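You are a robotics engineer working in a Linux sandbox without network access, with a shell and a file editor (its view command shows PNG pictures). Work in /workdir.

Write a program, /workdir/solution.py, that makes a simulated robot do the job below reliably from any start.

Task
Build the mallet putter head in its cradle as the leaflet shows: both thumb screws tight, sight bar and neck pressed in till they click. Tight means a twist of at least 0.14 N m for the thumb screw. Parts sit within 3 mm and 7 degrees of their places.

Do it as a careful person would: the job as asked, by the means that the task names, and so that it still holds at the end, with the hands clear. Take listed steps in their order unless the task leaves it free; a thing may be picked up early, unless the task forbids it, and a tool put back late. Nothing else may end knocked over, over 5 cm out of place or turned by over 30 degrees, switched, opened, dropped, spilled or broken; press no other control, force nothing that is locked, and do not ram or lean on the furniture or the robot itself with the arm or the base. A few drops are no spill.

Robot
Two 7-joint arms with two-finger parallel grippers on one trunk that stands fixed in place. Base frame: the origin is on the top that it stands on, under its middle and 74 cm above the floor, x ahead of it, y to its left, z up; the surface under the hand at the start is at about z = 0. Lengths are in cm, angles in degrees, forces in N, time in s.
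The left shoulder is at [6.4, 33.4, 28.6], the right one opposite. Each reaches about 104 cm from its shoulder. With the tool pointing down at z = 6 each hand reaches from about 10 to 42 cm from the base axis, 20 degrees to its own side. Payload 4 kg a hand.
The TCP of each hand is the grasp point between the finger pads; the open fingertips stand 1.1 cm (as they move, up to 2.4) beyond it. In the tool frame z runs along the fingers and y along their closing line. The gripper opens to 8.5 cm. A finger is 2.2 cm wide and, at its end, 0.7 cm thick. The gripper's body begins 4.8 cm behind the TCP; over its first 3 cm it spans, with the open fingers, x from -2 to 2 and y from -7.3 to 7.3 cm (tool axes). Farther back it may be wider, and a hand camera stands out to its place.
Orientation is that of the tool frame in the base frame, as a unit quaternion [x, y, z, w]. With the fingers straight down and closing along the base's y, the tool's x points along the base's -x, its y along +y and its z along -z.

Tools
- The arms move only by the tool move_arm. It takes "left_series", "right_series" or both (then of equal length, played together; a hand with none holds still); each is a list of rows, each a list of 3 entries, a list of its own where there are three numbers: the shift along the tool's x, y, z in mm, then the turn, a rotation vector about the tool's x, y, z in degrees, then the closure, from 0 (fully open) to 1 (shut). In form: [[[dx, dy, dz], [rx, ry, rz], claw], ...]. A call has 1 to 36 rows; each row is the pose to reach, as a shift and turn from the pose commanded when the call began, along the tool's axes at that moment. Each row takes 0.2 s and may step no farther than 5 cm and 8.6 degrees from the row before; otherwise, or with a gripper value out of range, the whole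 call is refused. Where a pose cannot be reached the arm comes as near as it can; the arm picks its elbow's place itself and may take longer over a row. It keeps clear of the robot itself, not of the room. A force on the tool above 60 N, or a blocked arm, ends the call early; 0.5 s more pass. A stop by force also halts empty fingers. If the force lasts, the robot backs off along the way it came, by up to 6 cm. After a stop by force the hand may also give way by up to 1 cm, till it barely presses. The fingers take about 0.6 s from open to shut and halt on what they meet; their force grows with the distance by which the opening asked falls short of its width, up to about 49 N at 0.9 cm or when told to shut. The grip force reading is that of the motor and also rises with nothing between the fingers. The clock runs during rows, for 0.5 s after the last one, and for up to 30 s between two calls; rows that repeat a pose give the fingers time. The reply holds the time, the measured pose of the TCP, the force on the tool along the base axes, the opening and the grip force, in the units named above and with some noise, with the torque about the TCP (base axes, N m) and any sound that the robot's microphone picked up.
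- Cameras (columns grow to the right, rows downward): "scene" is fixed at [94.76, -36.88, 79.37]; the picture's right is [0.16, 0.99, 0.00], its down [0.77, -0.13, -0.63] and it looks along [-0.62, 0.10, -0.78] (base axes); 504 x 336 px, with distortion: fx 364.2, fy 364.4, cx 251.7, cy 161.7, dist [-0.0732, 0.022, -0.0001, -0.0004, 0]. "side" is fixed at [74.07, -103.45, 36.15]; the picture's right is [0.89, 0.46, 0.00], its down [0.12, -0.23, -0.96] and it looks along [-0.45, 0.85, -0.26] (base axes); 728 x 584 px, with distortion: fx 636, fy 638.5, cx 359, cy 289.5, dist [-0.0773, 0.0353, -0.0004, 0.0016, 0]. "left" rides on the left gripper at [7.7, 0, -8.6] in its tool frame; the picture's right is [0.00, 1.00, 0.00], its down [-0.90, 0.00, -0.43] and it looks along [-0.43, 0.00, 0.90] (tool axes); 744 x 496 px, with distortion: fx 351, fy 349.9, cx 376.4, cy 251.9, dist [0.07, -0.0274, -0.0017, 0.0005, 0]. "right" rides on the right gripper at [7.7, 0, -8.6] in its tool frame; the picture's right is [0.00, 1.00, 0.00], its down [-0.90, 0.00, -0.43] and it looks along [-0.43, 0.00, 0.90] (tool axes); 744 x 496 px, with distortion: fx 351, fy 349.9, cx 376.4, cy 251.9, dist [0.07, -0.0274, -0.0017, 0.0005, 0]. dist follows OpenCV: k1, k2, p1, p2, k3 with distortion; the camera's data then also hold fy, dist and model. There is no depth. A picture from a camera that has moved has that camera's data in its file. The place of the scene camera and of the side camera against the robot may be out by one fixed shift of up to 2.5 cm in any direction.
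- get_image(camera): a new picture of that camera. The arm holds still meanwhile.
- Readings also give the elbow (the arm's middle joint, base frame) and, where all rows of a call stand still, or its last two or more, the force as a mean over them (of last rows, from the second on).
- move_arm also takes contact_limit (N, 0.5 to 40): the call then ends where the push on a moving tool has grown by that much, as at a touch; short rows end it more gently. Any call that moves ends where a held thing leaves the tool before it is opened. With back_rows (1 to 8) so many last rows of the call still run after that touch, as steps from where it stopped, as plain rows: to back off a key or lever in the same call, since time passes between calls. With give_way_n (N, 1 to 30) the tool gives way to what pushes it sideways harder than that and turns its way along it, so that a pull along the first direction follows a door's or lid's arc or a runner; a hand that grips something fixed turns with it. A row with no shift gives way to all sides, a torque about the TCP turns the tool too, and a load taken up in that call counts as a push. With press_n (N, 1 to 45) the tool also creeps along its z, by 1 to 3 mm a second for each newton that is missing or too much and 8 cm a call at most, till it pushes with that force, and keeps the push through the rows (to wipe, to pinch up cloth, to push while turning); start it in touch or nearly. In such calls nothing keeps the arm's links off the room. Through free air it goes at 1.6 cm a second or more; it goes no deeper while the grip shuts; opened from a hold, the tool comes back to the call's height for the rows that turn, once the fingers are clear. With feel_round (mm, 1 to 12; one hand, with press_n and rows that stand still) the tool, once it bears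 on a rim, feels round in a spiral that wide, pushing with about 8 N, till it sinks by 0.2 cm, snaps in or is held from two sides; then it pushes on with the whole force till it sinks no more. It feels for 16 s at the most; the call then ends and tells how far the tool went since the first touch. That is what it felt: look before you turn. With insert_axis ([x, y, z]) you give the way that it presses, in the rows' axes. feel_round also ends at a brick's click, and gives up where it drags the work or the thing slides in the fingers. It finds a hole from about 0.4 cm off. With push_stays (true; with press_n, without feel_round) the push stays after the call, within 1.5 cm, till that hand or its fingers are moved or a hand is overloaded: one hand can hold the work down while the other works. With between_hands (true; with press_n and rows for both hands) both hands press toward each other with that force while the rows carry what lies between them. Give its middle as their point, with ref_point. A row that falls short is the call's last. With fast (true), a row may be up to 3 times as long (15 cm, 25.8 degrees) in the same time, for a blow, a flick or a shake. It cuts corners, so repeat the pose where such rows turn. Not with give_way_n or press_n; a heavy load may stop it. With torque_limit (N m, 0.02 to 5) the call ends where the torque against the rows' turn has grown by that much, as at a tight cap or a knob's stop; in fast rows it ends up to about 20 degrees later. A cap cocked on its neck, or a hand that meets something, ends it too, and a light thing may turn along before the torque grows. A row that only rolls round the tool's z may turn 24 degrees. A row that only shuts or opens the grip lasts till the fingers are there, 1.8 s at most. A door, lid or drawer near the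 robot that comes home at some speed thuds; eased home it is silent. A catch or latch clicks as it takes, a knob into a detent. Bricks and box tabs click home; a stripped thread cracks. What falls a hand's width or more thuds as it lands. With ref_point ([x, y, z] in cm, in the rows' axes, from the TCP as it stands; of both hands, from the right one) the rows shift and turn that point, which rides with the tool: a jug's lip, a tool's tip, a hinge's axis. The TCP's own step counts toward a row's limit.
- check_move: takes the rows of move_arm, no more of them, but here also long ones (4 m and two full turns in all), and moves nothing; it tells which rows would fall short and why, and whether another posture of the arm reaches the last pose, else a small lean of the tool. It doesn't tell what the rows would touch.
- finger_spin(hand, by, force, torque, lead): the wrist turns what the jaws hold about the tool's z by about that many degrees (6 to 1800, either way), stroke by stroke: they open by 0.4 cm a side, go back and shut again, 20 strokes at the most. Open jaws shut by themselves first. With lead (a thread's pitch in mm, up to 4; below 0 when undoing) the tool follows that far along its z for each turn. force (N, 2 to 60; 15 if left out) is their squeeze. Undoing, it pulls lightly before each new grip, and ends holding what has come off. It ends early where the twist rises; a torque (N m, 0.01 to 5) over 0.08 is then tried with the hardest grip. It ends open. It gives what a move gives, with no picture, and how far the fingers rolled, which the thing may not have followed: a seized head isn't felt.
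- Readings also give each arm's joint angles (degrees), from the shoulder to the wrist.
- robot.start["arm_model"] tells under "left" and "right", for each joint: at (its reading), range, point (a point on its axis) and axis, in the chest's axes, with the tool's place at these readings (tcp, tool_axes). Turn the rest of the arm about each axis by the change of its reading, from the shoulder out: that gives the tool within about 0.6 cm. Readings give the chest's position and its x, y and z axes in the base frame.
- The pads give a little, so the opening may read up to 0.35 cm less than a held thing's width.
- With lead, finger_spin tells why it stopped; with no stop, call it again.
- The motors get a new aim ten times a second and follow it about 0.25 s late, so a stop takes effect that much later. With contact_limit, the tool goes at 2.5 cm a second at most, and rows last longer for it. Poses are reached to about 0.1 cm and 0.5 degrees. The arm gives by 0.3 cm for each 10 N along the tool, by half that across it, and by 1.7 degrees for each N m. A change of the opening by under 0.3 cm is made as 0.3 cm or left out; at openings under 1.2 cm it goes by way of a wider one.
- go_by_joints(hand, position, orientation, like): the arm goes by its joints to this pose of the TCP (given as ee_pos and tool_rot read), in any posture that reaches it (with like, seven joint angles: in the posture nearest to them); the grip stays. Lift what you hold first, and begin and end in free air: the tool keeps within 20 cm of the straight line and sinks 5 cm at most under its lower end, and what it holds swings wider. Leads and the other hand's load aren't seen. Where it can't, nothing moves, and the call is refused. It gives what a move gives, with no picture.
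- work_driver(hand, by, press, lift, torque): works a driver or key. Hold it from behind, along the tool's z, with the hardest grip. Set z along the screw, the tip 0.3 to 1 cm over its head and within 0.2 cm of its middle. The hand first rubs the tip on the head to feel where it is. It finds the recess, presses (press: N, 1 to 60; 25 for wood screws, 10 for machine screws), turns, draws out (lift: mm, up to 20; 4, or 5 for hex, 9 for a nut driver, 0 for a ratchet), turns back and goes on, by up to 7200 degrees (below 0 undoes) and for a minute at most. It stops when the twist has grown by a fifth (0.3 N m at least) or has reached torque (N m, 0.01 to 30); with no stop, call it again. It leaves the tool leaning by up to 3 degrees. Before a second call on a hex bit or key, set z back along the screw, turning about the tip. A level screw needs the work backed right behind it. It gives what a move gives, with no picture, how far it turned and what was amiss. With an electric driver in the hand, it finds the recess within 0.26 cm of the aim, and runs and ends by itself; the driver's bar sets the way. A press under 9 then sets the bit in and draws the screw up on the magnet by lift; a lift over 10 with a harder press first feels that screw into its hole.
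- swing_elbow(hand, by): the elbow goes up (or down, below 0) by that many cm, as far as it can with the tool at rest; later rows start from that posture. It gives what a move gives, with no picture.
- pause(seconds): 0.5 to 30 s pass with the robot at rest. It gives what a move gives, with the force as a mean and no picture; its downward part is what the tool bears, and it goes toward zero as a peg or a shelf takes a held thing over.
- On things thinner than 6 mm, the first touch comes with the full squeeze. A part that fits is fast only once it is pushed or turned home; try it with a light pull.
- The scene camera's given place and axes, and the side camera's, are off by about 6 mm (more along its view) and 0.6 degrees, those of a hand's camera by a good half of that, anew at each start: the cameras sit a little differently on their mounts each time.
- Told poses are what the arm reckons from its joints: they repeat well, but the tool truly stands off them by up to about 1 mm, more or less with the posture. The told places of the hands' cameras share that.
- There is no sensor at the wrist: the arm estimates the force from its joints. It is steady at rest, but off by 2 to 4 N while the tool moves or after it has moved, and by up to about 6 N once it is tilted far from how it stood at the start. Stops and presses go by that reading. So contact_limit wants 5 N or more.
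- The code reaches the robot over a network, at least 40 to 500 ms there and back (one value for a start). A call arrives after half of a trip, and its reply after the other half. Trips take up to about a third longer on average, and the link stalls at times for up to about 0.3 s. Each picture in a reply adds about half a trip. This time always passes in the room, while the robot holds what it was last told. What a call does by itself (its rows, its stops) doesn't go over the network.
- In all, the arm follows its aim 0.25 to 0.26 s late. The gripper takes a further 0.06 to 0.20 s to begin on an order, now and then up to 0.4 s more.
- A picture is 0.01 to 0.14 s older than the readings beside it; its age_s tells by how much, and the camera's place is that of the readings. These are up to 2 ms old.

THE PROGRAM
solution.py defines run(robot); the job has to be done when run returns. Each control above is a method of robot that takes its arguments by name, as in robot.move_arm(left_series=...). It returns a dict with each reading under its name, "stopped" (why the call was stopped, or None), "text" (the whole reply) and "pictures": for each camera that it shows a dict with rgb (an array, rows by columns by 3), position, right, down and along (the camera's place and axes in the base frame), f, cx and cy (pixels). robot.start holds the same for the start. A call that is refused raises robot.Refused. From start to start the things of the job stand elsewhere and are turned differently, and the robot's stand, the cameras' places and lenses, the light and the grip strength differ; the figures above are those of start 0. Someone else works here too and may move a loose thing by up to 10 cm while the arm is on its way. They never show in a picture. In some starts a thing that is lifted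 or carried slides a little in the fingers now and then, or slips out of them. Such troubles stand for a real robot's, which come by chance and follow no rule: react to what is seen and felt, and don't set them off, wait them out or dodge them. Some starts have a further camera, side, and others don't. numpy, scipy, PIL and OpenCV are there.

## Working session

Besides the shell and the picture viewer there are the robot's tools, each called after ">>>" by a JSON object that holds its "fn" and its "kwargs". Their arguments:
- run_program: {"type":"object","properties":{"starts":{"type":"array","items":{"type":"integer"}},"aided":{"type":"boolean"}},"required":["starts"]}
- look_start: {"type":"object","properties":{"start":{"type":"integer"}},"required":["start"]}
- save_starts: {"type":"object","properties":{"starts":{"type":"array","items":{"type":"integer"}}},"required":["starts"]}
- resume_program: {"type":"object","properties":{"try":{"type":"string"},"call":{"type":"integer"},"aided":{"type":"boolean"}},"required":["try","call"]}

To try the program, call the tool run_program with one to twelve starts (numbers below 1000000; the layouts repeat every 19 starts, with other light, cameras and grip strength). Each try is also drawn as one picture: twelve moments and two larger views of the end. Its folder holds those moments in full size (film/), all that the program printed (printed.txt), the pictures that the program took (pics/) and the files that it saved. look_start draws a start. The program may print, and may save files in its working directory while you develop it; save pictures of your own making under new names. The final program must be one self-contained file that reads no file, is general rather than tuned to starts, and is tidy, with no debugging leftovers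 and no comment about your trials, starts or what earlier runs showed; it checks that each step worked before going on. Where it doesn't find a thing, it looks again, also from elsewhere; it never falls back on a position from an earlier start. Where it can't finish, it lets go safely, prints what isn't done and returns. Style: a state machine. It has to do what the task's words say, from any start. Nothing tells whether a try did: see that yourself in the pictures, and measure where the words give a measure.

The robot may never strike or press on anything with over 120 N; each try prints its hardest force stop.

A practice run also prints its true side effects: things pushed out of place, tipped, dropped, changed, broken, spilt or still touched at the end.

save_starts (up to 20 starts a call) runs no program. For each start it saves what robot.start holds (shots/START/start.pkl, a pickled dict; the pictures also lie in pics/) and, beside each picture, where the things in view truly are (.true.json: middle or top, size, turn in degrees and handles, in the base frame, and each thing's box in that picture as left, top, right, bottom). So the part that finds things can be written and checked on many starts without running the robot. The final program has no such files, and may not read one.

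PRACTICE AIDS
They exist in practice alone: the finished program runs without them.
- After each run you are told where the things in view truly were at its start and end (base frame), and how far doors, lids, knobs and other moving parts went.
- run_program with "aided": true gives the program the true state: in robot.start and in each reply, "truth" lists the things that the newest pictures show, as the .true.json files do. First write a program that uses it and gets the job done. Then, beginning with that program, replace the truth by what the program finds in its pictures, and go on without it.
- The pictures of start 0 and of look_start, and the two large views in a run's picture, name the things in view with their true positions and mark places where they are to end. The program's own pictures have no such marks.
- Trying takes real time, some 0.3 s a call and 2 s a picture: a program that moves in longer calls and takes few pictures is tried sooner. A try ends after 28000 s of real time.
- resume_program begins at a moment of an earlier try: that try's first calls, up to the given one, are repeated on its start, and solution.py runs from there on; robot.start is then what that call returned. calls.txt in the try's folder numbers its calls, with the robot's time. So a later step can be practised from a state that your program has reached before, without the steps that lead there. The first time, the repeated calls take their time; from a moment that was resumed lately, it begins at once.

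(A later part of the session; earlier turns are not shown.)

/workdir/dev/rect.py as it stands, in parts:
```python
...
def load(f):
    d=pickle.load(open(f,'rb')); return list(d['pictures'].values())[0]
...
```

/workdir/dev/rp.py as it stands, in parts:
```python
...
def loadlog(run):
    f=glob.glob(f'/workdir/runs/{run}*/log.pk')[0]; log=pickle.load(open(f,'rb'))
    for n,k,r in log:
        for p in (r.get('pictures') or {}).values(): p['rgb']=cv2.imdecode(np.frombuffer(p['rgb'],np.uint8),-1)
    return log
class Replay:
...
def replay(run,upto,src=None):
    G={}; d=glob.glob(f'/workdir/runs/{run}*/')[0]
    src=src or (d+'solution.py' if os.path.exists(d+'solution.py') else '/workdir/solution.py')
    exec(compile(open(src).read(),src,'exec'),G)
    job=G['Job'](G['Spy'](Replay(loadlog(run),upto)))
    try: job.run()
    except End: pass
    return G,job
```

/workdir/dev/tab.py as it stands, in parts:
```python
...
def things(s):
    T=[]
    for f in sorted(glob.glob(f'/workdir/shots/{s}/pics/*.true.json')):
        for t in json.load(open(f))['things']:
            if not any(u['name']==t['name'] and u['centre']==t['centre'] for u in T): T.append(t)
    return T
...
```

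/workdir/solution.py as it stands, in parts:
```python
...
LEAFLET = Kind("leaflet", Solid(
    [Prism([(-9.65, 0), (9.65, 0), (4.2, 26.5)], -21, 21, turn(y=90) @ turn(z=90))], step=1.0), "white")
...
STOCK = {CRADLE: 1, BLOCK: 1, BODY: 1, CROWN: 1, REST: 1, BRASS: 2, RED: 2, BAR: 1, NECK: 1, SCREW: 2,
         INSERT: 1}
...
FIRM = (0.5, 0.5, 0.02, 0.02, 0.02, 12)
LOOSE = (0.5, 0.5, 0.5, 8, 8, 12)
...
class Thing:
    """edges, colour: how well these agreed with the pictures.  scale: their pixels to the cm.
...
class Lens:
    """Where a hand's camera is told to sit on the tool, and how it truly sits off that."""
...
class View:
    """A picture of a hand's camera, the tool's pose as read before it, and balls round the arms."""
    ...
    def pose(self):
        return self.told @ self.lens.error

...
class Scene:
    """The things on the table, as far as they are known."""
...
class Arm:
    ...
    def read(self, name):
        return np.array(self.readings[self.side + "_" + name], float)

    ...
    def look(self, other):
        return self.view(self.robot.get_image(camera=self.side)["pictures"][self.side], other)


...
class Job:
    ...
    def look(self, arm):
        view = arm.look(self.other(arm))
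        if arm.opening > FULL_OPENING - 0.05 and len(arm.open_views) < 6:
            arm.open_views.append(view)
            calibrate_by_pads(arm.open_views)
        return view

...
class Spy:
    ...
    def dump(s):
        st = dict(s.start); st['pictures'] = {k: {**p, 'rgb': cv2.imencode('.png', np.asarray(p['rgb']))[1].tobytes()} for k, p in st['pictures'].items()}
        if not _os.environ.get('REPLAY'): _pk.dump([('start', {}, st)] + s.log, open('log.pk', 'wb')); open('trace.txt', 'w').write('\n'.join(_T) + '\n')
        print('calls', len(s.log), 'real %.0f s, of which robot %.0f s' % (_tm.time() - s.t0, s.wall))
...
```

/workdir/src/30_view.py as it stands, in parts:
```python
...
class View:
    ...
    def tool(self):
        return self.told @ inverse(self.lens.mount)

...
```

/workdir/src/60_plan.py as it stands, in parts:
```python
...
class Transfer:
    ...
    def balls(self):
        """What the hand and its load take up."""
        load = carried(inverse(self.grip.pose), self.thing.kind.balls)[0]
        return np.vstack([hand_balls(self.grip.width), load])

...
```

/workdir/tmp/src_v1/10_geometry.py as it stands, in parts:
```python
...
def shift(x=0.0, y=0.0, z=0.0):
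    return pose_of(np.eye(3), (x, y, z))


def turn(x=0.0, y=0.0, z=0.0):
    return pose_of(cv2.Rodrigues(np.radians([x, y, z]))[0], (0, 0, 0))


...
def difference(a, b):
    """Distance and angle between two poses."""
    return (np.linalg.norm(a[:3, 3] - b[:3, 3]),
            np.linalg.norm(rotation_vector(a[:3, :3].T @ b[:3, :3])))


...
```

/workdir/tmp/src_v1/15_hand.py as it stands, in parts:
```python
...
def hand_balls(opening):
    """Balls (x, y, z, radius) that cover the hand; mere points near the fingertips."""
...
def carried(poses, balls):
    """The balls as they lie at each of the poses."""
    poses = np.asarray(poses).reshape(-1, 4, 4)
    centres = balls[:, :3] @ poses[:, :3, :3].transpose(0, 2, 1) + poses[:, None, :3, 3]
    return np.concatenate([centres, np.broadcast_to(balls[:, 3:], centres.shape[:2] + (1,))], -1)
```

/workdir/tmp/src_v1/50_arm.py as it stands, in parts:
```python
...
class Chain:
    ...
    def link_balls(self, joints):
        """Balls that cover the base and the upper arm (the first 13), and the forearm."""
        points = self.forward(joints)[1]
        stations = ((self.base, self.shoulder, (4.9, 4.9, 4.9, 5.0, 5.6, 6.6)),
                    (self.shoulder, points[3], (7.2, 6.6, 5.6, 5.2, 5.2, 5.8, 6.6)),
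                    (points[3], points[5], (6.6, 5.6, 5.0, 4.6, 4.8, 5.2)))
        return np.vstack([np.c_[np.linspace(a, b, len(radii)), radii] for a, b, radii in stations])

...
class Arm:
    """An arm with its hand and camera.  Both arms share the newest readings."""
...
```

```bash
cd /workdir; T=runs/010_start30/trace.txt; n=$(grep -n "done: crown" $T | cut -d: -f1); tail -n +$n $T | grep -v "pic$\|CHOOSE\|^PLAN\|CARRY\|^PICK\|LOCATE" | cut -c1-520
```

```text
>> done: crown plate on to the body
    thumb screw [62.29 -19.70 -0.01|y-2.0 t0.0] 0.89/0.75 s18 
    right w2.0 seat=True cost 1.1 pick [ 64.   8.   4.  10.  12. -40.] place [ 37.  17.   6.  11.  10. -47.] [33.59 -18.19 2.58|y150.0 t0.1]
APPROACH t=432
   fit measure thumb screw 0.83 (+0.03 -0.02 -0.00|+0.0 +0.0 -5.2)
   #238 move_arm {'contact_limit': 10} z3.64 F [-1.3, 0.5, 1.7] o 4.03  
ALIGN t=446
   fit anchor cradle 0.59 (+0.04 +0.00 -0.06|-0.0 -0.0 -0.6)
    place z 6.44 held 0.84 (-0.22 -0.01 +0.34|-0.2 -0.9 +0.0)
SET_DOWN t=446
   #247 move_arm {'contact_limit': 8} z7.05 F [-1.4, -0.4, 1.6] o 1.99 STOP stopped in row 5 (right hand): the force on the tool changed by as much as was asked; the commanded pose now lies on the row's line, as far along as the tool got
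   #248 move_arm {'press_n': 12, 'feel_round': 3} z6.19 F [-2.2, -1.3, 1.7] o 1.99 STOP the right tool went since the first touch: [-0.13, 0.18, -0.87] stopped in row 3 (right hand): it sank and bears again, or is held from two sides; the commanded pose is now the measured one
FASTEN t=460
   #257 finger_spin {'hand': 'right', 'by': 1800, 'force': 20, 'torque': 0.2, 'lead': 1} z6.04 F [-1.2, -1.2, -0.7] o 2.95  fingers rolled: 950.0 strokes: 6
CHECK t=531
   #260 swing_elbow {'hand': 'right', 'by': 30} z13.41 F [-2.1, -0.2, -0.1] o 8.52  
   fit anchor cradle 0.65 (-0.00 -0.03 -0.07|-0.0 +0.0 +0.3)
   fit check thumb screw 0.80 (+0.06 +0.01 +0.02|+0.1 +0.1 -0.0)
>> done: left thumb screw in and tight
    thumb screw [25.73 -31.61 -0.00|y-5.5 t0.0] 0.93/0.79 s17 
    left w2.0 seat=True cost 0.6 pick [ 67. -73.   4.   0.  -0.   8.] place [ 64. -60.   6.   0.   0.  -0.] [38.29 -22.91 2.43|y-60.3 t0.1]
APPROACH t=546
   fit measure thumb screw 0.93 (-0.00 -0.01 -0.00|+0.0 +0.0 -0.1)
   #268 move_arm {'contact_limit': 10} z3.63 F [0.5, -0.1, 2.3] o 4.03  
ALIGN t=560
   fit anchor cradle 0.72 (-0.05 +0.05 +0.14|-0.0 -0.0 +0.2)
    place z 6.28 held 0.75 (-0.05 -0.00 -0.00|+0.1 -0.4 -0.0)
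SET_DOWN t=560
   #280 move_arm {'contact_limit': 8} z6.21 F [2.8, 0.4, 1.9] o 1.97  
   #281 finger_spin {'hand': 'left', 'by': 1800, 'force': 20, 'torque': 0.2, 'lead': 1} z6.00 F [1.1, -0.6, 1.2] o 2.95  fingers rolled: 890.0 strokes: 6
FASTEN t=631
CHECK t=631
   fit anchor cradle 0.73 (+0.07 -0.06 -0.03|+0.0 +0.0 -0.1)
   fit check thumb screw 0.89 (+0.04 -0.01 -0.00|+0.0 -0.2 -0.1)
>> done: right thumb screw in and tight
    sight bar [28.04 -39.01 -0.01|y42.1 t0.0] 0.84/0.88 s18 
    right w5.1 seat=True cost 2.7 pick [ 28.  -0.   3. -10.  11.  43.] place [ 36.  10.   6.  12.   9. -55.] [35.95 -20.66 2.94|y134.4 t0.0]
APPROACH t=647
   fit measure sight bar 0.85 (-0.01 -0.05 -0.00|+0.0 +0.0 +0.1)
   #294 move_arm {'contact_limit': 10} z2.85 F [-0.6, -0.4, -0.9] o 7.13  
ALIGN t=664
   fit anchor cradle 0.64 (-0.07 +0.03 +0.00|+0.0 -0.0 +0.2)
    place z 5.75 held 0.86 (-0.02 -0.00 +0.01|-0.2 +0.6 -0.1)
SET_DOWN t=664
   #306 move_arm {'contact_limit': 8} z5.71 F [-3.0, 0.5, 2.0] o 5.09  
FASTEN t=673
   #311 move_arm {'press_n': 45} z5.96 F [-8.4, -1.8, 43.0] o 0.0  heard: snap
CHECK t=681
   #314 swing_elbow {'hand': 'right', 'by': 30} z13.43 F [-0.6, -0.3, 1.1] o 8.52  
   fit anchor cradle 0.68 (+0.05 -0.04 -0.04|-0.0 +0.0 +0.0)
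   fit check sight bar 0.98 (+0.01 +0.02 +0.06|+0.3 +0.2 +0.1)
>> done: sight bar pressed in
    putter neck [43.04 -54.38 0.64|y27.1 t90.0] 0.57/0.86 s18 
    left w2.7 seat=False cost 9.5 pick [  69.  -74.    3.   18.  -41. -156.] place [ 65. -59.   6.  16. -42.  21.] [58.73 -37.74 0.16|y142.6 t0.0]
APPROACH t=692
>> neck pressed in: the hand did not get to the part
    putter neck [43.00 -54.35 0.64|y48.8 t90.0] 0.51/0.91 s18 
    right w2.7 seat=False cost 9.5 pick [ 38. -29.   3.  -0.   0. -22.] place [ 40. -25.   3.   0.   0. -65.] [42.59 -54.75 0.64|y-90.0 t90.0]
APPROACH t=699
   fit measure putter neck 0.56 (-0.01 +0.01 -0.00|+0.0 -0.0 +0.0)
   #324 move_arm {'contact_limit': 10} z2.58 F [-2.5, 0.5, 0.8] o 4.73  
ALIGN t=714
    place z 2.55 held 0.56 (+0.00 -0.02 +0.01|+0.5 +1.2 +0.5)
SET_DOWN t=714
   #336 move_arm {'contact_limit': 8} z2.58 F [-1.2, 0.3, 0.7] o 2.69  
    putter neck [42.50 -54.84 0.64|y112.8 t90.0] 0.56/0.88 s18 
    right w2.7 seat=True cost 6.0 pick [  36.    9.    3.  -44.    7. -100.] place [ 47. -13.   7.  24.  38. -32.] [35.83 -26.38 1.49|y-45.0 t0.1]
APPROACH t=724
   fit measure putter neck 0.55 (+0.01 -0.12 -0.00|-0.0 -0.0 +0.7)
   #344 move_arm {'contact_limit': 10} z2.62 F [0.7, 1.0, -0.8] o 4.73  
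ALIGN t=740
   fit anchor cradle 0.70 (-0.07 +0.09 -0.00|-0.0 -0.0 +0.0)
    place z 7.29 held 0.68 (-0.06 +0.02 -0.00|-0.2 -0.5 +0.6)
SET_DOWN t=740
   #356 move_arm {'contact_limit': 8} z7.45 F [-2.7, -0.9, 6.4] o 2.69  
FASTEN t=751
CHECK t=751
   fit anchor cradle 0.71 (+0.08 -0.09 +0.02|-0.0 -0.0 +0.0)
   fit check putter neck 0.62 (+0.01 -0.01 -0.02|-0.3 -0.4 -0.2)
>> done: neck pressed in
FINISH t=754
>> The putter head is built.
```

View /workdir/runs/010_start30/film.png

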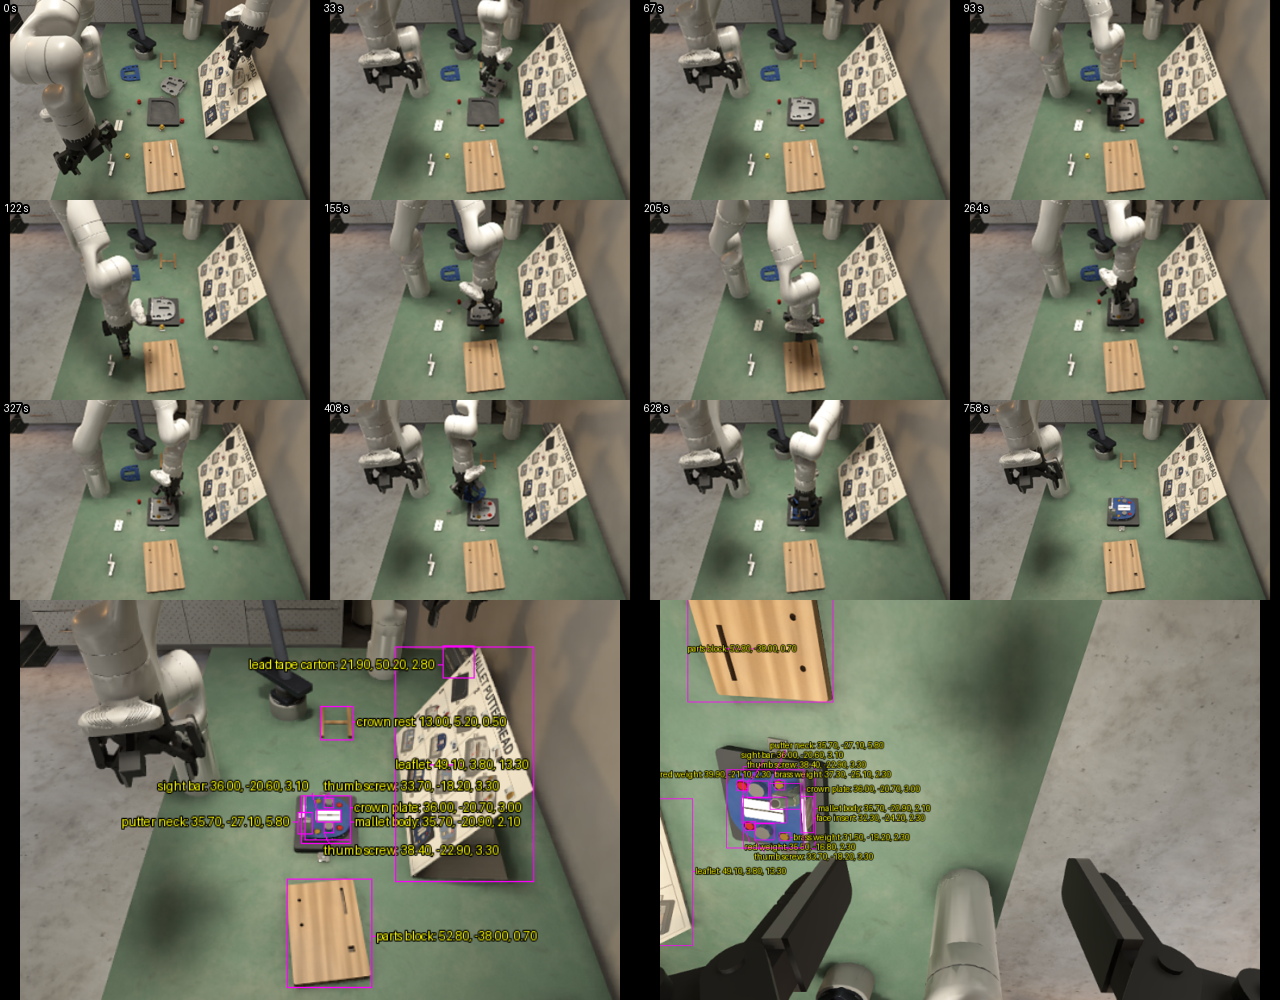

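```bash
cd /workdir && cat > tmp/a3.py <<'EOF'
import sys; sys.path.insert(0,'/workdir/dev')
from rp import *
log=loadlog('010_start30')
for i in (257,311):
    n,k,r=log[i]; print(i,n,[a for a in r.keys() if not a.startswith(('left','right','chest'))],r['stopped']); print('\n'.join(l for l in r['text'].split('\n') if not l.startswith(('left_','right_','chest'))))
log=loadlog('010_start22')
for i,(n,k,r) in enumerate(log):
    if n=='finger_spin': print(i,'|'.join(l for l in r['text'].split('\n') if not l.startswith(('left_','right_','chest'))))
EOF
python3 tmp/a3.py;  T=runs/010_start23/trace.txt; n=$(grep -n "done: face" $T | cut -d: -f1); tail -n +$n $T | grep -v "CHOOSE\|^PLAN\|CARRY\|^PICK\|LOCATE" | cut -c1-420 | head -52
```

```text
257 finger_spin ['stopped', 'text', 'time', 'fingers rolled', 'strokes', 'truth', 'pictures'] None
time: 529.7
fingers rolled: 950.0
strokes: 6
311 move_arm ['stopped', 'text', 'time', 'heard', 'truth', 'pictures'] None
time: 679.6
right joints allow a turn about the tool's z of: [190.0, -310.0]
heard: snap
259 time: 485.8|fingers rolled: 970.0|strokes: 6
285 time: 589.3|fingers rolled: 1000.0|strokes: 6
>> done: face insert into its slot
   #57 pic
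    brass weight [25.01 -5.73 -0.00|y6.6 t0.0] 0.68/0.75 s18 
    right w1.2 seat=True cost 0.3 pick [ 33.  55.   4.   0.   0. -19.] place [29. 28.  5. -0. -0.  2.] [31.48 -19.26 1.18|y-149.7 t0.0]
APPROACH t=96
   #59 pic
   fit measure brass weight 0.66 (-0.01 +0.00 -0.00|-0.0 +0.0 +5.4)
   #61 move_arm {'contact_limit': 10} z3.86 F [-0.3, -0.2, 1.1] o 3.25  
ALIGN t=110
   #68 pic
   fit anchor cradle 0.74 (+0.01 -0.04 -0.05|-0.0 -0.0 +0.0)
    place z 4.98 held 0.77 (+0.07 -0.00 -0.03|-0.1 -6.3 +0.0)
SET_DOWN t=110
   #70 move_arm {} z6.70 F [0.5, -0.3, 2.2] o 0.0 STOP stopped in row 1 (right hand): the held thing left the tool; the commanded pose is now the measured one
   #73 move_arm {'contact_limit': 8} z5.84 F [0.0, 0.8, 0.8] o 0.0 STOP stopped in row 8 (right hand): the force on the tool changed by as much as was asked; the commanded pose now lies on the row's line, as far along as the tool got
   #74 move_arm {'press_n': 12, 'feel_round': 3} z5.79 F [0.8, 1.4, 7.7] o 0.0  the right tool went since the first touch: [0.13, -0.35, -0.04]
LOST t=133
   #78 pic
>> brass weight into the left front pocket: the brass weight slipped out of the fingers
    brass weight [31.37 -19.45 4.62|y-149.7 t6.4] 0.77/0.00 s26 
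   #80 pic
    brass weight [65.74 -35.85 -0.00|y-1.0 t0.0] 0.68/0.71 s18 
    right w1.2 seat=True cost 0.3 pick [60. -3.  4.  0.  0. 47.] place [29. 28.  5. -0. -0. 17.] [31.48 -19.31 1.13|y-134.7 t0.1]
APPROACH t=144
   #82 pic
   fit measure brass weight 0.63 (+0.02 +0.02 -0.00|-0.0 +0.0 +2.7)
   #84 move_arm {'contact_limit': 10} z3.93 F [0.0, -0.6, 1.8] o 3.19  
ALIGN t=160
   #91 pic
   fit anchor cradle 0.67 (+0.09 +0.07 -0.00|-0.0 +0.0 -0.3)
    place z 5.00 held 0.67 (+0.08 +0.00 -0.00|+0.3 -6.8 -0.0)
SET_DOWN t=160
   #96 move_arm {'contact_limit': 8} z7.16 F [-2.0, 0.6, 4.6] o 1.27 STOP stops so far: 1, the hardest at 60 N stopped in row 2 (right hand): the force on the tool passed its limit at 60 N (the readings are from after the stop); the commanded pose is now the measured one
   #97 move_arm {'press_n': 12, 'feel_round': 3} z7.19 F [0.0, -0.2, 8.4] o 1.27  the right tool went since the first touch: [0.09, -0.26, 0.01] stops so far: 1, the hardest at 60 N
   #98 move_arm {} z7.19 F [-1.0, -1.0, 1.0] o 3.25  stops so far: 1, the hardest at 60 N
   #99 move_arm {} z12.96 F [-0.5, -0.1, -0.7] o 3.25  stops so far: 1, the hardest at 60 N
FASTEN t=186
CHECK t=186
   #100 move_arm {} z13.35 F [0.1, -1.1, 1.6] o 8.47  stops so far: 1, the hardest at 60 N
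   #101 pic
   fit anchor cradle 0.71 (-0.01 +0.01 +0.02|-0.0 +0.0 -0.0)
   fit check brass weight 0.47 (+0.03 +0.06 -0.02|-0.1 +0.0 +0.0)
>> done: brass weight into the left front pocket
   #102 move_arm {} z12.51 F [1.2, -0.1, -0.4] o 8.47  stops so far: 1, the hardest at 60 N
   #103 pic
    brass weight [29.36 -25.44 3.75|y-177.8 t180.0] 0.62/0.50 s18 
    right w1.8 seat=False cost 15.0 pick [ 47.  32.   4. -12.  43.  15.] place [  37.   12.    3.  -44.    9. -102.] [42.60 -47.48 0.90|y177.6 t90.0]
APPROACH t=192
   #104 move_arm {} z9.08 F [-1.0, -0.6, 0.9] o 2.64  stops so far: 1, the hardest at 60 N
   #105 pic
   fit measure brass weight 0.30 (-0.02 +0.00 +0.00|+0.0 -0.0 +0.1)
>> brass weight into the right front pocket: the brass weight does not lie as it did
```

```bash
cd /workdir && grep -n "finger_spin" -B1 runs/010_start30/calls.txt runs/010_start22/calls.txt | cut -c1-200; tail -8 runs/010_start30/calls.txt | cut -c1-200; cat > tmp/a3.py <<'EOF'
import sys; sys.path.insert(0,'/workdir/dev')
from rp import *
log=loadlog('010_start30')
for i in (256,257,280,281,355,356,357):
    n,k,r=log[i]; h='left' if 270<i<290 else 'right'; print(i,n,r['time'],r[h+'_ee_pos'],r[h+'_tool_rot'],r[h+'_ft_torque'],r[h+'_joint angles'],r[h+'_opening'])
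print([t for t in log[-2][2].get('truth',[]) or log[-3][2]['truth'] if 'screw' in t['name']][:1])
EOF
python3 tmp/a3.py; T=runs/010_start22/trace.txt; grep -n ">>" $T | cut -c1-150 | head -24
```

```text
runs/010_start30/calls.txt-256-256 467.6 s move_arm
runs/010_start30/calls.txt:257:257 529.7 s finger_spin
--
runs/010_start30/calls.txt-280-280 567.2 s move_arm
runs/010_start30/calls.txt:281:281 628.4 s finger_spin
--
runs/010_start22/calls.txt-258-258 421.9 s move_arm
runs/010_start22/calls.txt:259:259 485.8 s finger_spin
--
runs/010_start22/calls.txt-284-284 526.5 s move_arm
runs/010_start22/calls.txt:285:285 589.3 s finger_spin
354 744.0 s move_arm
355 745.0 s move_arm
356 748.2 s move_arm
357 749.8 s move_arm
358 751.4 s move_arm
359 753.6 s move_arm
360 753.8 s get_image
361 757.6 s move_arm
256 move_arm 467.6 [33.68, -18.16, 6.29] [0.967, 0.254, 0.001, 0.0] [0.07, -0.12, 0.02] [41.4, 27.2, 17.7, 130.5, -19.7, 24.5, 21.8] 3.65
257 finger_spin 529.7 [33.84, -18.23, 6.04] [0.186, 0.982, -0.005, 0.0] [-0.05, -0.13, 0.04] [71.4, 40.6, 62.5, 131.0, -56.2, 43.3, -169.8] 2.95
280 move_arm 567.2 [38.21, -22.79, 6.21] [0.863, -0.505, 0.002, 0.003] [0.3, 0.35, 0.07] [64.0, 58.3, 10.3, 57.5, -10.0, 64.5, 6.3] 1.97
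281 finger_spin 628.4 [38.34, -22.9, 6.0] [0.427, 0.904, -0.004, 0.003] [0.07, 0.18, 0.0] [45.7, 64.0, -37.6, 55.9, 35.7, 69.4, 152.3] 2.95
355 move_arm 745.0 [36.71, -28.2, 9.49] [0.858, -0.348, -0.345, -0.15] [0.0, -0.48, -0.24] [-5.2, 45.7, 12.3, 102.1, -29.0, 76.9, -9.0] 2.69
356 move_arm 748.2 [36.7, -28.21, 7.45] [0.854, -0.353, -0.352, -0.151] [0.01, -0.42, -0.1] [-5.6, 48.7, 12.0, 101.8, -29.8, 75.4, -8.3] 2.69
357 move_arm 749.8 [36.7, -28.22, 7.45] [0.854, -0.353, -0.353, -0.151] [-0.08, -0.47, -0.1] [-5.7, 48.7, 12.0, 101.8, -29.8, 75.5, -8.3] 4.73
[{'name': 'thumb screw', 'centre': [38.4, -22.9, 3.3], 'size': [2.0, 2.0, 2.0], 'yaw': 7.0, 'tilt': 0, 'foot_top_z': [2.3, 4.4]}]
29:>> mallet body into the cradle: the brass weight does not lie as it did
71:>> done: mallet body into the cradle
95:>> done: face insert into its slot
108:>> brass weight into the left front pocket: the jaws shut at 3.19 cm, not on the brass weight
111:>> brass weight into the left front pocket: the brass weight is not where it was seen
137:>> done: brass weight into the left front pocket
162:>> done: brass weight into the right front pocket
187:>> done: red weight into the left rear pocket
199:>> red weight into the right rear pocket: the fingers met something on their way down
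210:>> red weight into the right rear pocket: the fingers met something on their way down
217:>> red weight into the right rear pocket: the hand did not get to the part
224:>> red weight into the right rear pocket: the hand did not get to the part
247:>> done: red weight into the right rear pocket
271:>> done: crown plate on to the body
299:>> done: left thumb screw in and tight
324:>> done: right thumb screw in and tight
350:>> done: sight bar pressed in
388:>> neck pressed in: the putter neck is not where it was seen
397:>> neck pressed in: the putter neck is not where it was seen
405:>> neck pressed in: the putter neck is not where it was seen
413:>> neck pressed in: the putter neck is not where it was seen
421:>> neck pressed in: the putter neck is not where it was seen
429:>> neck pressed in: the putter neck is not where it was seen
437:>> neck pressed in: the putter neck is not where it was seen
```

```bash
cd /workdir && T=runs/010_start22/trace.txt; (sed -n '17,29p;96,112p;188,228p;325,397p' $T) | grep -v "CHOOSE\|^PLAN\|CARRY\|^PICK\|LOCATE\|APPROACH\|ALIGN\|SET_DOWN" | cut -c1-250 | sed 's/the commanded pose.*//'
```

```text
    thumb screw [32.52 -17.83 0.25|y-82.8 t57.5] 0.61/0.53 s9 
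    putter neck [8.76 -20.56 0.64|y-7.5 t90.0] 0.50/0.52 s7 
   #12 swing_elbow {'hand': 'left', 'by': 30} z12.64 F [-0.5, 2.0, -0.1] o 8.51  
   #13 pic
    brass weight [24.71 -12.42 3.75|y177.2 t180.0] 0.58/0.68 s18 
    left w1.8 seat=False cost 7.7 pick [ 49. -68.   5.   0.  -0. 125.] place [ 40. -45.   3.   0.   0. 105.] [34.55 4.65 2.15|y60.0 t180.0]
   #16 pic
   fit measure brass weight 0.47 (+0.21 -0.09 +0.00|-0.0 -0.0 -1.7)
>> mallet body into the cradle: the brass weight does not lie as it did
   #87 swing_elbow {'hand': 'right', 'by': 30} z10.96 F [1.7, -0.3, -1.9] o 8.51  
   #88 pic
    brass weight [38.70 -17.98 -0.00|y0.3 t0.0] 0.68/0.71 s18 
    right w1.2 seat=True cost 0.0 pick [ 36.  25.   4.   0.   0. -54.] place [ 35.  50.   5.  -0.  -0. -80.] [28.76 -5.95 1.18|y149.7 t0.0]
   #90 pic
   fit measure brass weight 0.64 (+0.01 -0.02 -0.00|+0.0 +0.0 +0.4)
   #92 move_arm {'contact_limit': 10} z3.93 F [1.4, 0.8, 0.7] o 3.27  
>> brass weight into the left front pocket: the jaws shut at 3.19 cm, not on the brass weight
   #100 pic
>> brass weight into the left front pocket: the brass weight is not where it was seen
    brass weight [38.71 -18.00 -0.00|y0.8 t0.0] 0.64/0.69 s18 
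   #174 pic
    red weight [16.06 -38.02 -0.00|y-0.6 t0.0] 0.73/0.90 s17 
    left w1.2 seat=True cost 2.1 pick [ 67. -77.   4. -13.  -8. 121.] place [ 52. -51.   5. -15.  -1.  96.] [33.37 -13.11 1.12|y-135.5 t0.1]
   #176 pic
   fit measure red weight 0.55 (+0.00 +0.01 -0.00|-0.0 -0.0 +0.1)
   #178 move_arm {'contact_limit': 10} z6.34 F [0.4, 2.9, -2.9] o 3.27  
>> red weight into the right rear pocket: the fingers met something on their way down
   #181 pic
    red weight [16.07 -38.02 -0.00|y-5.1 t0.0] 0.67/0.90 s18 
    left w1.2 seat=True cost 3.0 pick [ 72. -76.   4. -15.   1.  86.] place [ 56. -52.   5. -14.   6.  66.] [33.37 -13.11 1.12|y-165.5 t0.1]
   #183 pic
   fit measure red weight 0.64 (-0.13 -0.00 -0.00|-0.0 +0.0 +3.1)
   #185 move_arm {'contact_limit': 10} z3.81 F [0.3, 1.0, -0.8] o 3.27  
>> red weight into the right rear pocket: the fingers met something on their way down
   #188 pic
    red weight [16.09 -38.02 -0.00|y1.8 t0.0] 0.65/0.84 s18 
    left w1.2 seat=True cost 3.3 pick [ 63. -71.   4. -27. -14. -63.] place [ 52. -42.   5. -30.   2. -93.] [33.37 -13.11 1.12|y-135.5 t0.1]
>> red weight into the right rear pocket: the hand did not get to the part
   #192 pic
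    red weight [16.06 -38.02 -0.00|y-0.7 t0.0] 0.76/0.89 s18 
    left w1.2 seat=True cost 3.5 pick [ 60. -72.   4. -22. -20. 132.] place [ 48. -43.   5. -29.  -6. 102.] [33.37 -13.11 1.12|y-120.5 t0.1]
>> red weight into the right rear pocket: the hand did not get to the part
   #194 pic
    red weight [16.04 -38.05 -0.00|y2.6 t0.0] 0.64/0.89 s18 
   #295 pic
    sight bar [27.03 -18.48 1.01|y65.1 t25.8] 0.97/0.85 s18 LOOSE
    left w5.1 seat=True cost 2.0 pick [ 68. -75.   3.  12.  23. -39.] place [ 50. -60.   6.  -0.  -0. -31.] [30.84 -10.13 3.01|y89.2 t0.0]
   #297 pic
   fit measure sight bar 0.92 (+0.01 +0.00 -0.02|+1.8 +3.7 +1.8)
   fit measure sight bar 0.92 (-0.01 -0.03 +0.03|-0.1 +0.0 +0.0)
   #299 move_arm {'contact_limit': 10} z3.23 F [0.8, 2.5, -0.5] o 7.11  
   #306 pic
   fit anchor cradle 0.55 (+0.02 +0.03 +0.01|-0.0 -0.0 +0.3)
    place z 6.07 held 0.90 (-0.38 +0.00 +0.45|-0.2 -1.9 +0.1)
   #311 move_arm {'contact_limit': 8} z6.03 F [0.8, -0.6, 0.5] o 5.09  
FASTEN t=634
   #316 move_arm {'press_n': 45} z6.76 F [-9.0, 12.6, 45.1] o 0.0  
CHECK t=641
   #319 pic
   fit anchor cradle 0.60 (+0.02 -0.02 -0.01|-0.0 +0.0 -0.1)
   fit check sight bar 0.80 (+0.07 +0.02 +0.08|+0.8 -0.0 +0.2)
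>> done: sight bar pressed in
   #321 pic
    putter neck [9.58 -11.06 0.64|y96.4 t90.0] 0.68/0.90 s18 
    left w2.7 seat=False cost 11.7 pick [ 49. -86.   3.   0.  -0. -16.] place [ 44. -79.   3.   0.   0. 124.] [11.49 -13.79 0.64|y-135.0 t90.0]
   #323 pic
   fit measure putter neck 0.67 (+0.00 -0.02 -0.00|-0.0 -0.0 -0.1)
   #325 move_arm {'contact_limit': 10} z2.53 F [0.7, 2.4, 1.2] o 4.67  
   #333 pic
    place z 2.58 held 0.54 (-0.17 +0.00 +0.04|-0.7 +0.4 +0.4)
   #338 move_arm {'contact_limit': 8} z2.50 F [0.5, 0.6, -2.4] o 2.74  
   #342 pic
    putter neck [11.54 -13.70 0.64|y108.1 t90.0] 0.63/0.82 s18 
    left w2.7 seat=False cost 8.2 pick [ 37. -58.   3. -29.  -7. 103.] place [ 59. -52.   5. -45. -39. -49.] [36.15 -42.08 0.17|y78.9 t0.0]
   #344 pic
   fit measure putter neck 0.60 (+0.01 -0.09 -0.00|+0.0 +0.0 +0.0)
   #346 move_arm {'contact_limit': 10} z2.73 F [0.2, 2.5, -0.5] o 4.67  
   #354 pic
    place z 5.40 held 0.56 (-0.03 -0.01 +0.00|+0.2 -0.8 +0.6)
   #359 move_arm {'contact_limit': 8} z5.43 F [-0.2, 1.9, 0.9] o 2.7  
   #365 pic
>> neck pressed in: the putter neck is not where it was seen
    putter neck [36.15 -42.08 0.17|y78.9 t0.0] 0.56/0.00 s0 
SEARCH t=710
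   #367 pic
   #369 swing_elbow {'hand': 'right', 'by': 30} z10.83 F [0.8, 0.5, 0.3] o 8.51  
   #370 pic
>> neck pressed in: the putter neck is not where it was seen
```

```bash
cd /workdir && grep -n -A1 "ALIGN t=446" runs/010_start30/trace.txt; export OMP_NUM_THREADS=1 OPENBLAS_NUM_THREADS=1; (python3 dev/ov.py 010_start22 13,306,365 2 125,110 raw; cp tmp/ov.png tmp/ov1.png) ; cat > tmp/a3.py <<'EOF'
import sys; sys.path.insert(0,'/workdir/dev')
from rp import *
for run,cs,name in (('010_start22',(297,306,319),'bar'),('010_start22',(365,),'neck'),('010_start30',(236,243),'screw')):
  log=loadlog(run)
  for i in cs:
    n,k,r=log[i]; p=log[i-1][2]; h=k.get('camera'); print(i,n,h and p[h+'_ee_pos'],[(t['centre'],t['yaw'],t['tilt'],t['foot_top_z']) for t in r['truth'] if name in t['name']])
EOF
python3 tmp/a3.py
```

```text
284:ALIGN t=446
285-   #242 pic
297 get_image [26.58, -20.8, 9.08] [([27.0, -18.7, 1.4], -115.0, 28, [-0.1, 2.9])]
306 get_image [30.86, -10.12, 7.96] [([30.8, -10.1, 5.9], -91.0, 1, [5.3, 6.4])]
319 get_image [30.45, -11.03, 13.55] [([30.7, -10.5, 3.9], -90.0, 0, [3.4, 4.4])]
365 get_image [36.91, -41.78, 14.09] [([37.2, -41.9, 4.2], 78.0, 7, [0.0, 8.5])]
236 get_image [63.31, -20.19, 9.45] [([25.8, -31.6, 1.0], 174.0, 0, [0.0, 2.1]), ([62.3, -19.7, 1.0], 102.0, 0, [0.0, 2.1])]
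243 move_arm None [([25.8, -31.6, 1.0], 174.0, 0, [0.0, 2.1]), ([34.0, -18.3, 5.0], 104.0, 1, [3.9, 6.0])]
```

View /workdir/tmp/ov1.png

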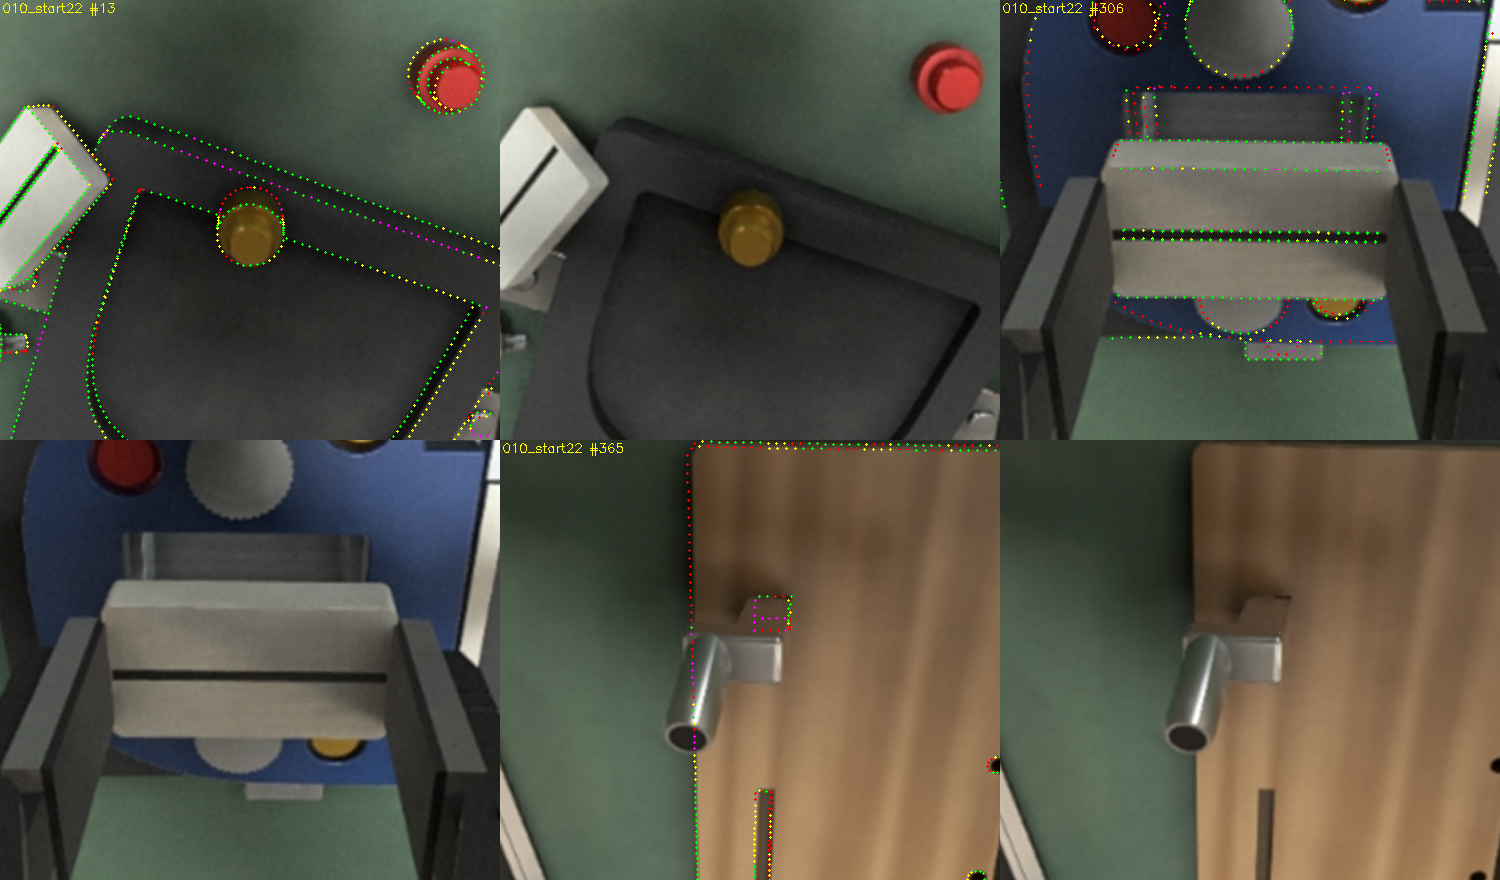

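```bash
cd /workdir && cat > dev/slide.py <<'EOF'
"""true in-hand pose over time (aided runs): prints only holds in which it changed"""
import sys,pickle,glob,numpy as np
from scipy.spatial.transform import Rotation as R
for run in sys.argv[1:]:
    log=pickle.load(open(glob.glob(f'/workdir/runs/{run}*/log.pk')[0],'rb')); cur={}; st=dict(log[0][2]); nh=0
    def flush(h):
        global nh
        a=cur.pop(h,None)
        if a and len(a)>2:
            nh+=1; d=np.array([x[2] for x in a])-a[0][2]
            if np.abs(d[:,:3]).max()>.22 or np.abs(d[:,3]).max()>2.6: print(run,a[0][1],' '.join('#%d(%.1f %.1f %.1f|%.0f)'%(x[0],*e) for x,e,p in zip(a,d,np.r_[d[:1]+9,d[:-1]]) if np.abs((e-p)/[.15,.15,.15,1.5]).max()>1),'last #%d'%a[-1][0])
    for i,(n,k,r) in enumerate(log):
        st.update(r)
        if n=='get_image': continue
        for h in('left','right'):
            if st[h+'_finger_force']>15 and st[h+'_opening']>.2:
                p=np.array(st[h+'_ee_pos']); M=R.from_quat(st[h+'_tool_rot']).as_matrix()
                ts=[t for t in st.get('truth',[]) if 'centre' in t and (h not in cur or t['name']==cur[h][0][1])]
                if not ts: continue
                t=min(ts,key=lambda t:np.linalg.norm(t['centre']-p-2*M[:,2])); lean=np.degrees(np.arccos(-M[2,2]))
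                if np.linalg.norm(t['centre']-p)<8: cur.setdefault(h,[]).append((i,t['name'],np.r_[M.T@(t['centre']-p),abs(t['tilt']-lean) if lean<12 else 0]))
            else: flush(h)
    print(run,'holds',nh)
EOF
python3 dev/slide.py 009_start23 010_start23 010_start22 010_start30 | cut -c1-260
```

```text
009_start23 crown plate #153(0.0 0.0 0.0|0) #155(-0.2 -0.0 0.6|4) #158(-0.2 -0.1 0.5|1) last #162
009_start23 holds 7
010_start23 brass weight #88(0.0 0.0 0.0|0) #92(-0.1 -0.1 -0.1|6) #96(-0.1 -0.0 -0.2|3) last #97
010_start23 holds 4
010_start22 thumb screw #276(0.0 0.0 0.0|0) #278(-0.1 -0.0 0.0|4) #281(-0.0 -0.1 -0.0|2) #283(-0.0 -0.1 0.0|3) #284(-0.0 -0.0 0.1|2) last #284
010_start22 holds 13
010_start30 red weight #171(0.0 0.0 0.0|0) #180(-0.0 0.0 -0.1|7) last #180
010_start30 red weight #195(0.0 0.0 0.0|0) #204(0.1 0.0 -0.1|3) last #204
010_start30 holds 14/workdir/dev/slide.py:20: RuntimeWarning: invalid value encountered in arccos
  t=min(ts,key=lambda t:np.linalg.norm(t['centre']-p-2*M[:,2])); lean=np.degrees(np.arccos(-M[2,2]))
```

```bash
cd /workdir && sed -n 229,246p runs/010_start22/trace.txt | grep -v "CHOOSE\|^PLAN\|CARRY\|^PICK\|LOCATE\|APPROACH\|ALIGN\|SET_DOWN" | cut -c1-200 | head -4; cat > tmp/a3.py <<'EOF'
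import sys; sys.path.insert(0,'/workdir/dev')
from dv import *
import pickle
for run in ('010_start22','010_start30'):
  log=pickle.load(open(f'/workdir/runs/{run}/log.pk','rb')); st=dict(log[0][2])
  class Rb: start=log[0][2]
  A={h:Arm(Rb,h,st) for h in('left','right')}; mins=[]
  for i,(n,k,r) in enumerate(log):
    if n=='move_arm':
        h='left' if 'left_series' in k else 'right'; a=A[h]; o=A['left' if h=='right' else 'right']; row=k[h+'_series'][-1]; want=a.tool@shift(*np.array(row[0])/10)@turn(*row[1])
    st.update(r)
    if n=='move_arm':
        d=difference(want,a.tool); ob=o.balls(); hb=carried(a.tool,hand_balls(round(a.opening,1))); lb=a.chain.link_balls(a.joints)[None]
        def g(x,y):
            D=np.linalg.norm(x[0,:,None,:3]-y[None,:,:3],axis=-1)-x[0,:,None,3]-y[None,:,3]; return '%.1f%s'%(D.min(),tuple(int(q) for q in np.unravel_index(D.argmin(),D.shape))),D.min()
        gs=[g(hb,ob),g(lb[:,6:],ob),g(hb,lb[0,:13])]
        if (d[0]>.4 or d[1]>2) and not r['stopped'] and 'press_n' not in k: print(run,i,h,'short %.1f %.1f'%d,[x[0] for x in gs],a.joints,[l for l in r['text'].split('\n') if not l.startswith(('left','right','time','chest'))])
        else: mins.append([x[1] for x in gs])
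  print('ok mins',np.sort(mins,0)[:12:3].T)
EOF
python3 tmp/a3.py | cut -c1-300
```

```text
    left w1.2 seat=True cost 4.5 pick [ 71. -69.   4. -30.   2. -93.] place [  60.  -45.    5.  -26.   15. -121.] [33.37 -13.11 1.12|y-165.5 t0.1]
   #197 pic
   fit measure red weight 0.81 (+0.00 +0.02 -0.00|+0.0 -0.0 +2.1)
   #199 move_arm {'contact_limit': 10} z4.22 F [1.0, 1.4, -1.0] o 3.15  
010_start22 175 left short 0.8 1.5 ['2.5(117, 3)', '6.4(12, 7)', '19.7(6, 12)'] [  79.9   60.    13.8   48.6  -28.5   66.7 -106.7] []
010_start22 178 left short 2.2 0.1 ['1.5(117, 2)', '4.4(12, 7)', '19.6(6, 12)'] [  81.2   63.8   14.1   47.4  -28.6   64.4 -108.6] []
010_start22 185 left short 0.4 0.2 ['2.7(11, 3)', '4.6(12, 42)', '19.6(6, 12)'] [ 77.4  75.6   9.1  24.1 -24.   82.7 -81.6] []
010_start22 189 left short 1.2 32.6 ['2.5(66, 3)', '8.6(12, 7)', '19.7(6, 12)'] [ 68.7  58.  -10.5  54.   -8.4  59.6  32.8] []
010_start22 317 left short 2.4 0.2 ['18.2(13, 6)', '23.3(12, 7)', '19.6(6, 12)'] [54.  38.3 -9.3 92.7  7.4 49.4 24.1] []
ok mins [[ 0.527  1.839  1.886  1.918]
 [ 2.55   3.749  4.272  4.437]
 [ 0.685 12.092 12.584 12.776]]
010_start30 312 right short 1.6 0.3 ['29.5(6, 32)', '22.7(6, 25)', '15.2(6, 9)'] [ 70.9  36.6  70.7 127.5 -47.7  50.1 -14.7] []
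ok mins [[ 1.37   4.407  4.75   4.998]
 [ 6.492  7.175  7.312  7.639]
 [ 8.493  9.383  9.471 10.998]]
```

```bash
cd /workdir && grep -h -o "check_move.\{0,10\}" -r runs/00[2-7]*/calls.txt | wc -l; grep -h -i "short" runs/00[2-7]*/printed.txt | head -3 | cut -c1-400
cat > dev/snap.py <<'EOF'
"""python3 dev/snap.py RUN: replays and stores every view with the scene as known at the next robot call (tmp/snap_RUN.pk, plain data)"""
import sys; sys.path.insert(0,'/workdir/dev')
from rp import *
def plain(t,G): return dict(kind=t.kind.name,pose=t.pose.copy(),seated=t.seated,held=t.held,edges=t.edges,colour=t.colour,scale=t.scale,loose=t.spread is G['LOOSE'])
for run in sys.argv[1:]:
    G={}; d=glob.glob(f'/workdir/runs/{run}*/')[0]; exec(compile(open(d+'solution.py').read(),d+'solution.py','exec'),G); G['print']=lambda *a:None
    log=loadlog(run); out={}
    class R2(Replay):
        def __getattr__(s,name):
            f=Replay.__getattr__(s,name)
            def g(**kw):
                if s.i in out and 'after' not in out[s.i]: out[s.i]['after']=[plain(t,G) for t in job.scene.things]; out[s.i]['error']=out[s.i].pop('lens').error.copy()
                return f(**kw)
            return g
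    rb=R2(log,10**6); job=G['Job'](G['Spy'](rb)); look=G['Arm'].look
    def spylook(s,other):
        v=look(s,other); f=sys._getframe(1); names=[]
        while f: names.append(f.f_code.co_name); f=f.f_back
        out[rb.i]=dict(side=s.side,state=names[names.index('_jobrun')-1],step=job.steps[0].name if job.steps else '',lens=v.lens,mount=v.lens.mount,reading=v.reading,opening=v.opening,blinds=v.blinds,
            before=[plain(t,G) for t in job.scene.things],part=job.scene.things.index(job.part) if job.part in job.scene.things else None,held=job.held,table=np.packbits(job.scene.table))
        return v
    G['Arm'].look=spylook
    try: job.run()
    except End: pass
    pickle.dump({k:v for k,v in out.items() if 'after' in v},open(f'/workdir/tmp/snap_{run}.pk','wb')); print(run,len(out),'views; replayed to',rb.i,'of',len(log))
EOF
cat >> dev/dv.py <<'EOF'
KINDS={k.name:k for k in list(STOCK)+[LEAFLET]}
def snaps(run):
    """call -> (view, scene before, scene after, info) rebuilt with the present sources"""
    log=pickle.load(open(glob.glob(f'/workdir/runs/{run}*/log.pk')[0],'rb')); S=pickle.load(open(f'/workdir/tmp/snap_{run}.pk','rb'))
    def get(i):
        s=S[i]; p=dict(log[i][2]['pictures'][s['side']]); p['rgb']=cv2.imdecode(np.frombuffer(p['rgb'],np.uint8),-1)
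        lens=Lens(); lens.mount,lens.error=s['mount'],s['error']; v=View(p,lens,s['reading'],s['opening'],s['blinds']); v.name=f'{run[4:]} #{i}'; v.truth=log[i][2].get('truth')
        def scene(ts):
            sc=Scene(); sc.table=np.unpackbits(s['table'])[:sc.table.size].reshape(sc.table.shape)>0
            for d in ts:
                t=Thing(KINDS[d['kind']],d['pose'].copy()); t.seated,t.held,t.edges,t.colour,t.scale=d['seated'],d['held'],d['edges'],d['colour'],d['scale']; t.spread=LOOSE if d['loose'] else FIRM; sc.things.append(t)
            return sc
        return v,scene(s['before']),scene(s['after'])
    return S,get
EOF
export OMP_NUM_THREADS=1 OPENBLAS_NUM_THREADS=1; (python3 dev/snap.py 010_start22 010_start23 & python3 dev/snap.py 010_start30 009_start23; wait)
```

```text
6
{'stopped': None, 'text': 'right hand would fall short: row 1, 2 (row 1: joint 6, 7 at its end (1 is at the shoulder); short by 0.2 cm and 96.0 degrees; another posture of the arm reaches the last pose)', 'right hand would fall short': 'row 1, 2 (row 1: joint 6, 7 at its end (1 is at the shoulder); short by 0.2 cm and 96.0 degrees; another posture of the arm reaches the last pose)', 'pictures': {}
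{'stopped': None, 'text': 'right hand would fall short: row 2 (row 2: joint 6, 7 at its end (1 is at the shoulder); short by 0.2 cm and 122.0 degrees; another posture of the arm reaches the last pose)', 'right hand would fall short': 'row 2 (row 2: joint 6, 7 at its end (1 is at the shoulder); short by 0.2 cm and 122.0 degrees; another posture of the arm reaches the last pose)', 'pictures': {}}
010_start30 67 views; replayed to 361 of 362
009_start23 44 views; replayed to 195 of 196
010_start22 113 views; replayed to 476 of 477
010_start23 46 views; replayed to 157 of 158
```

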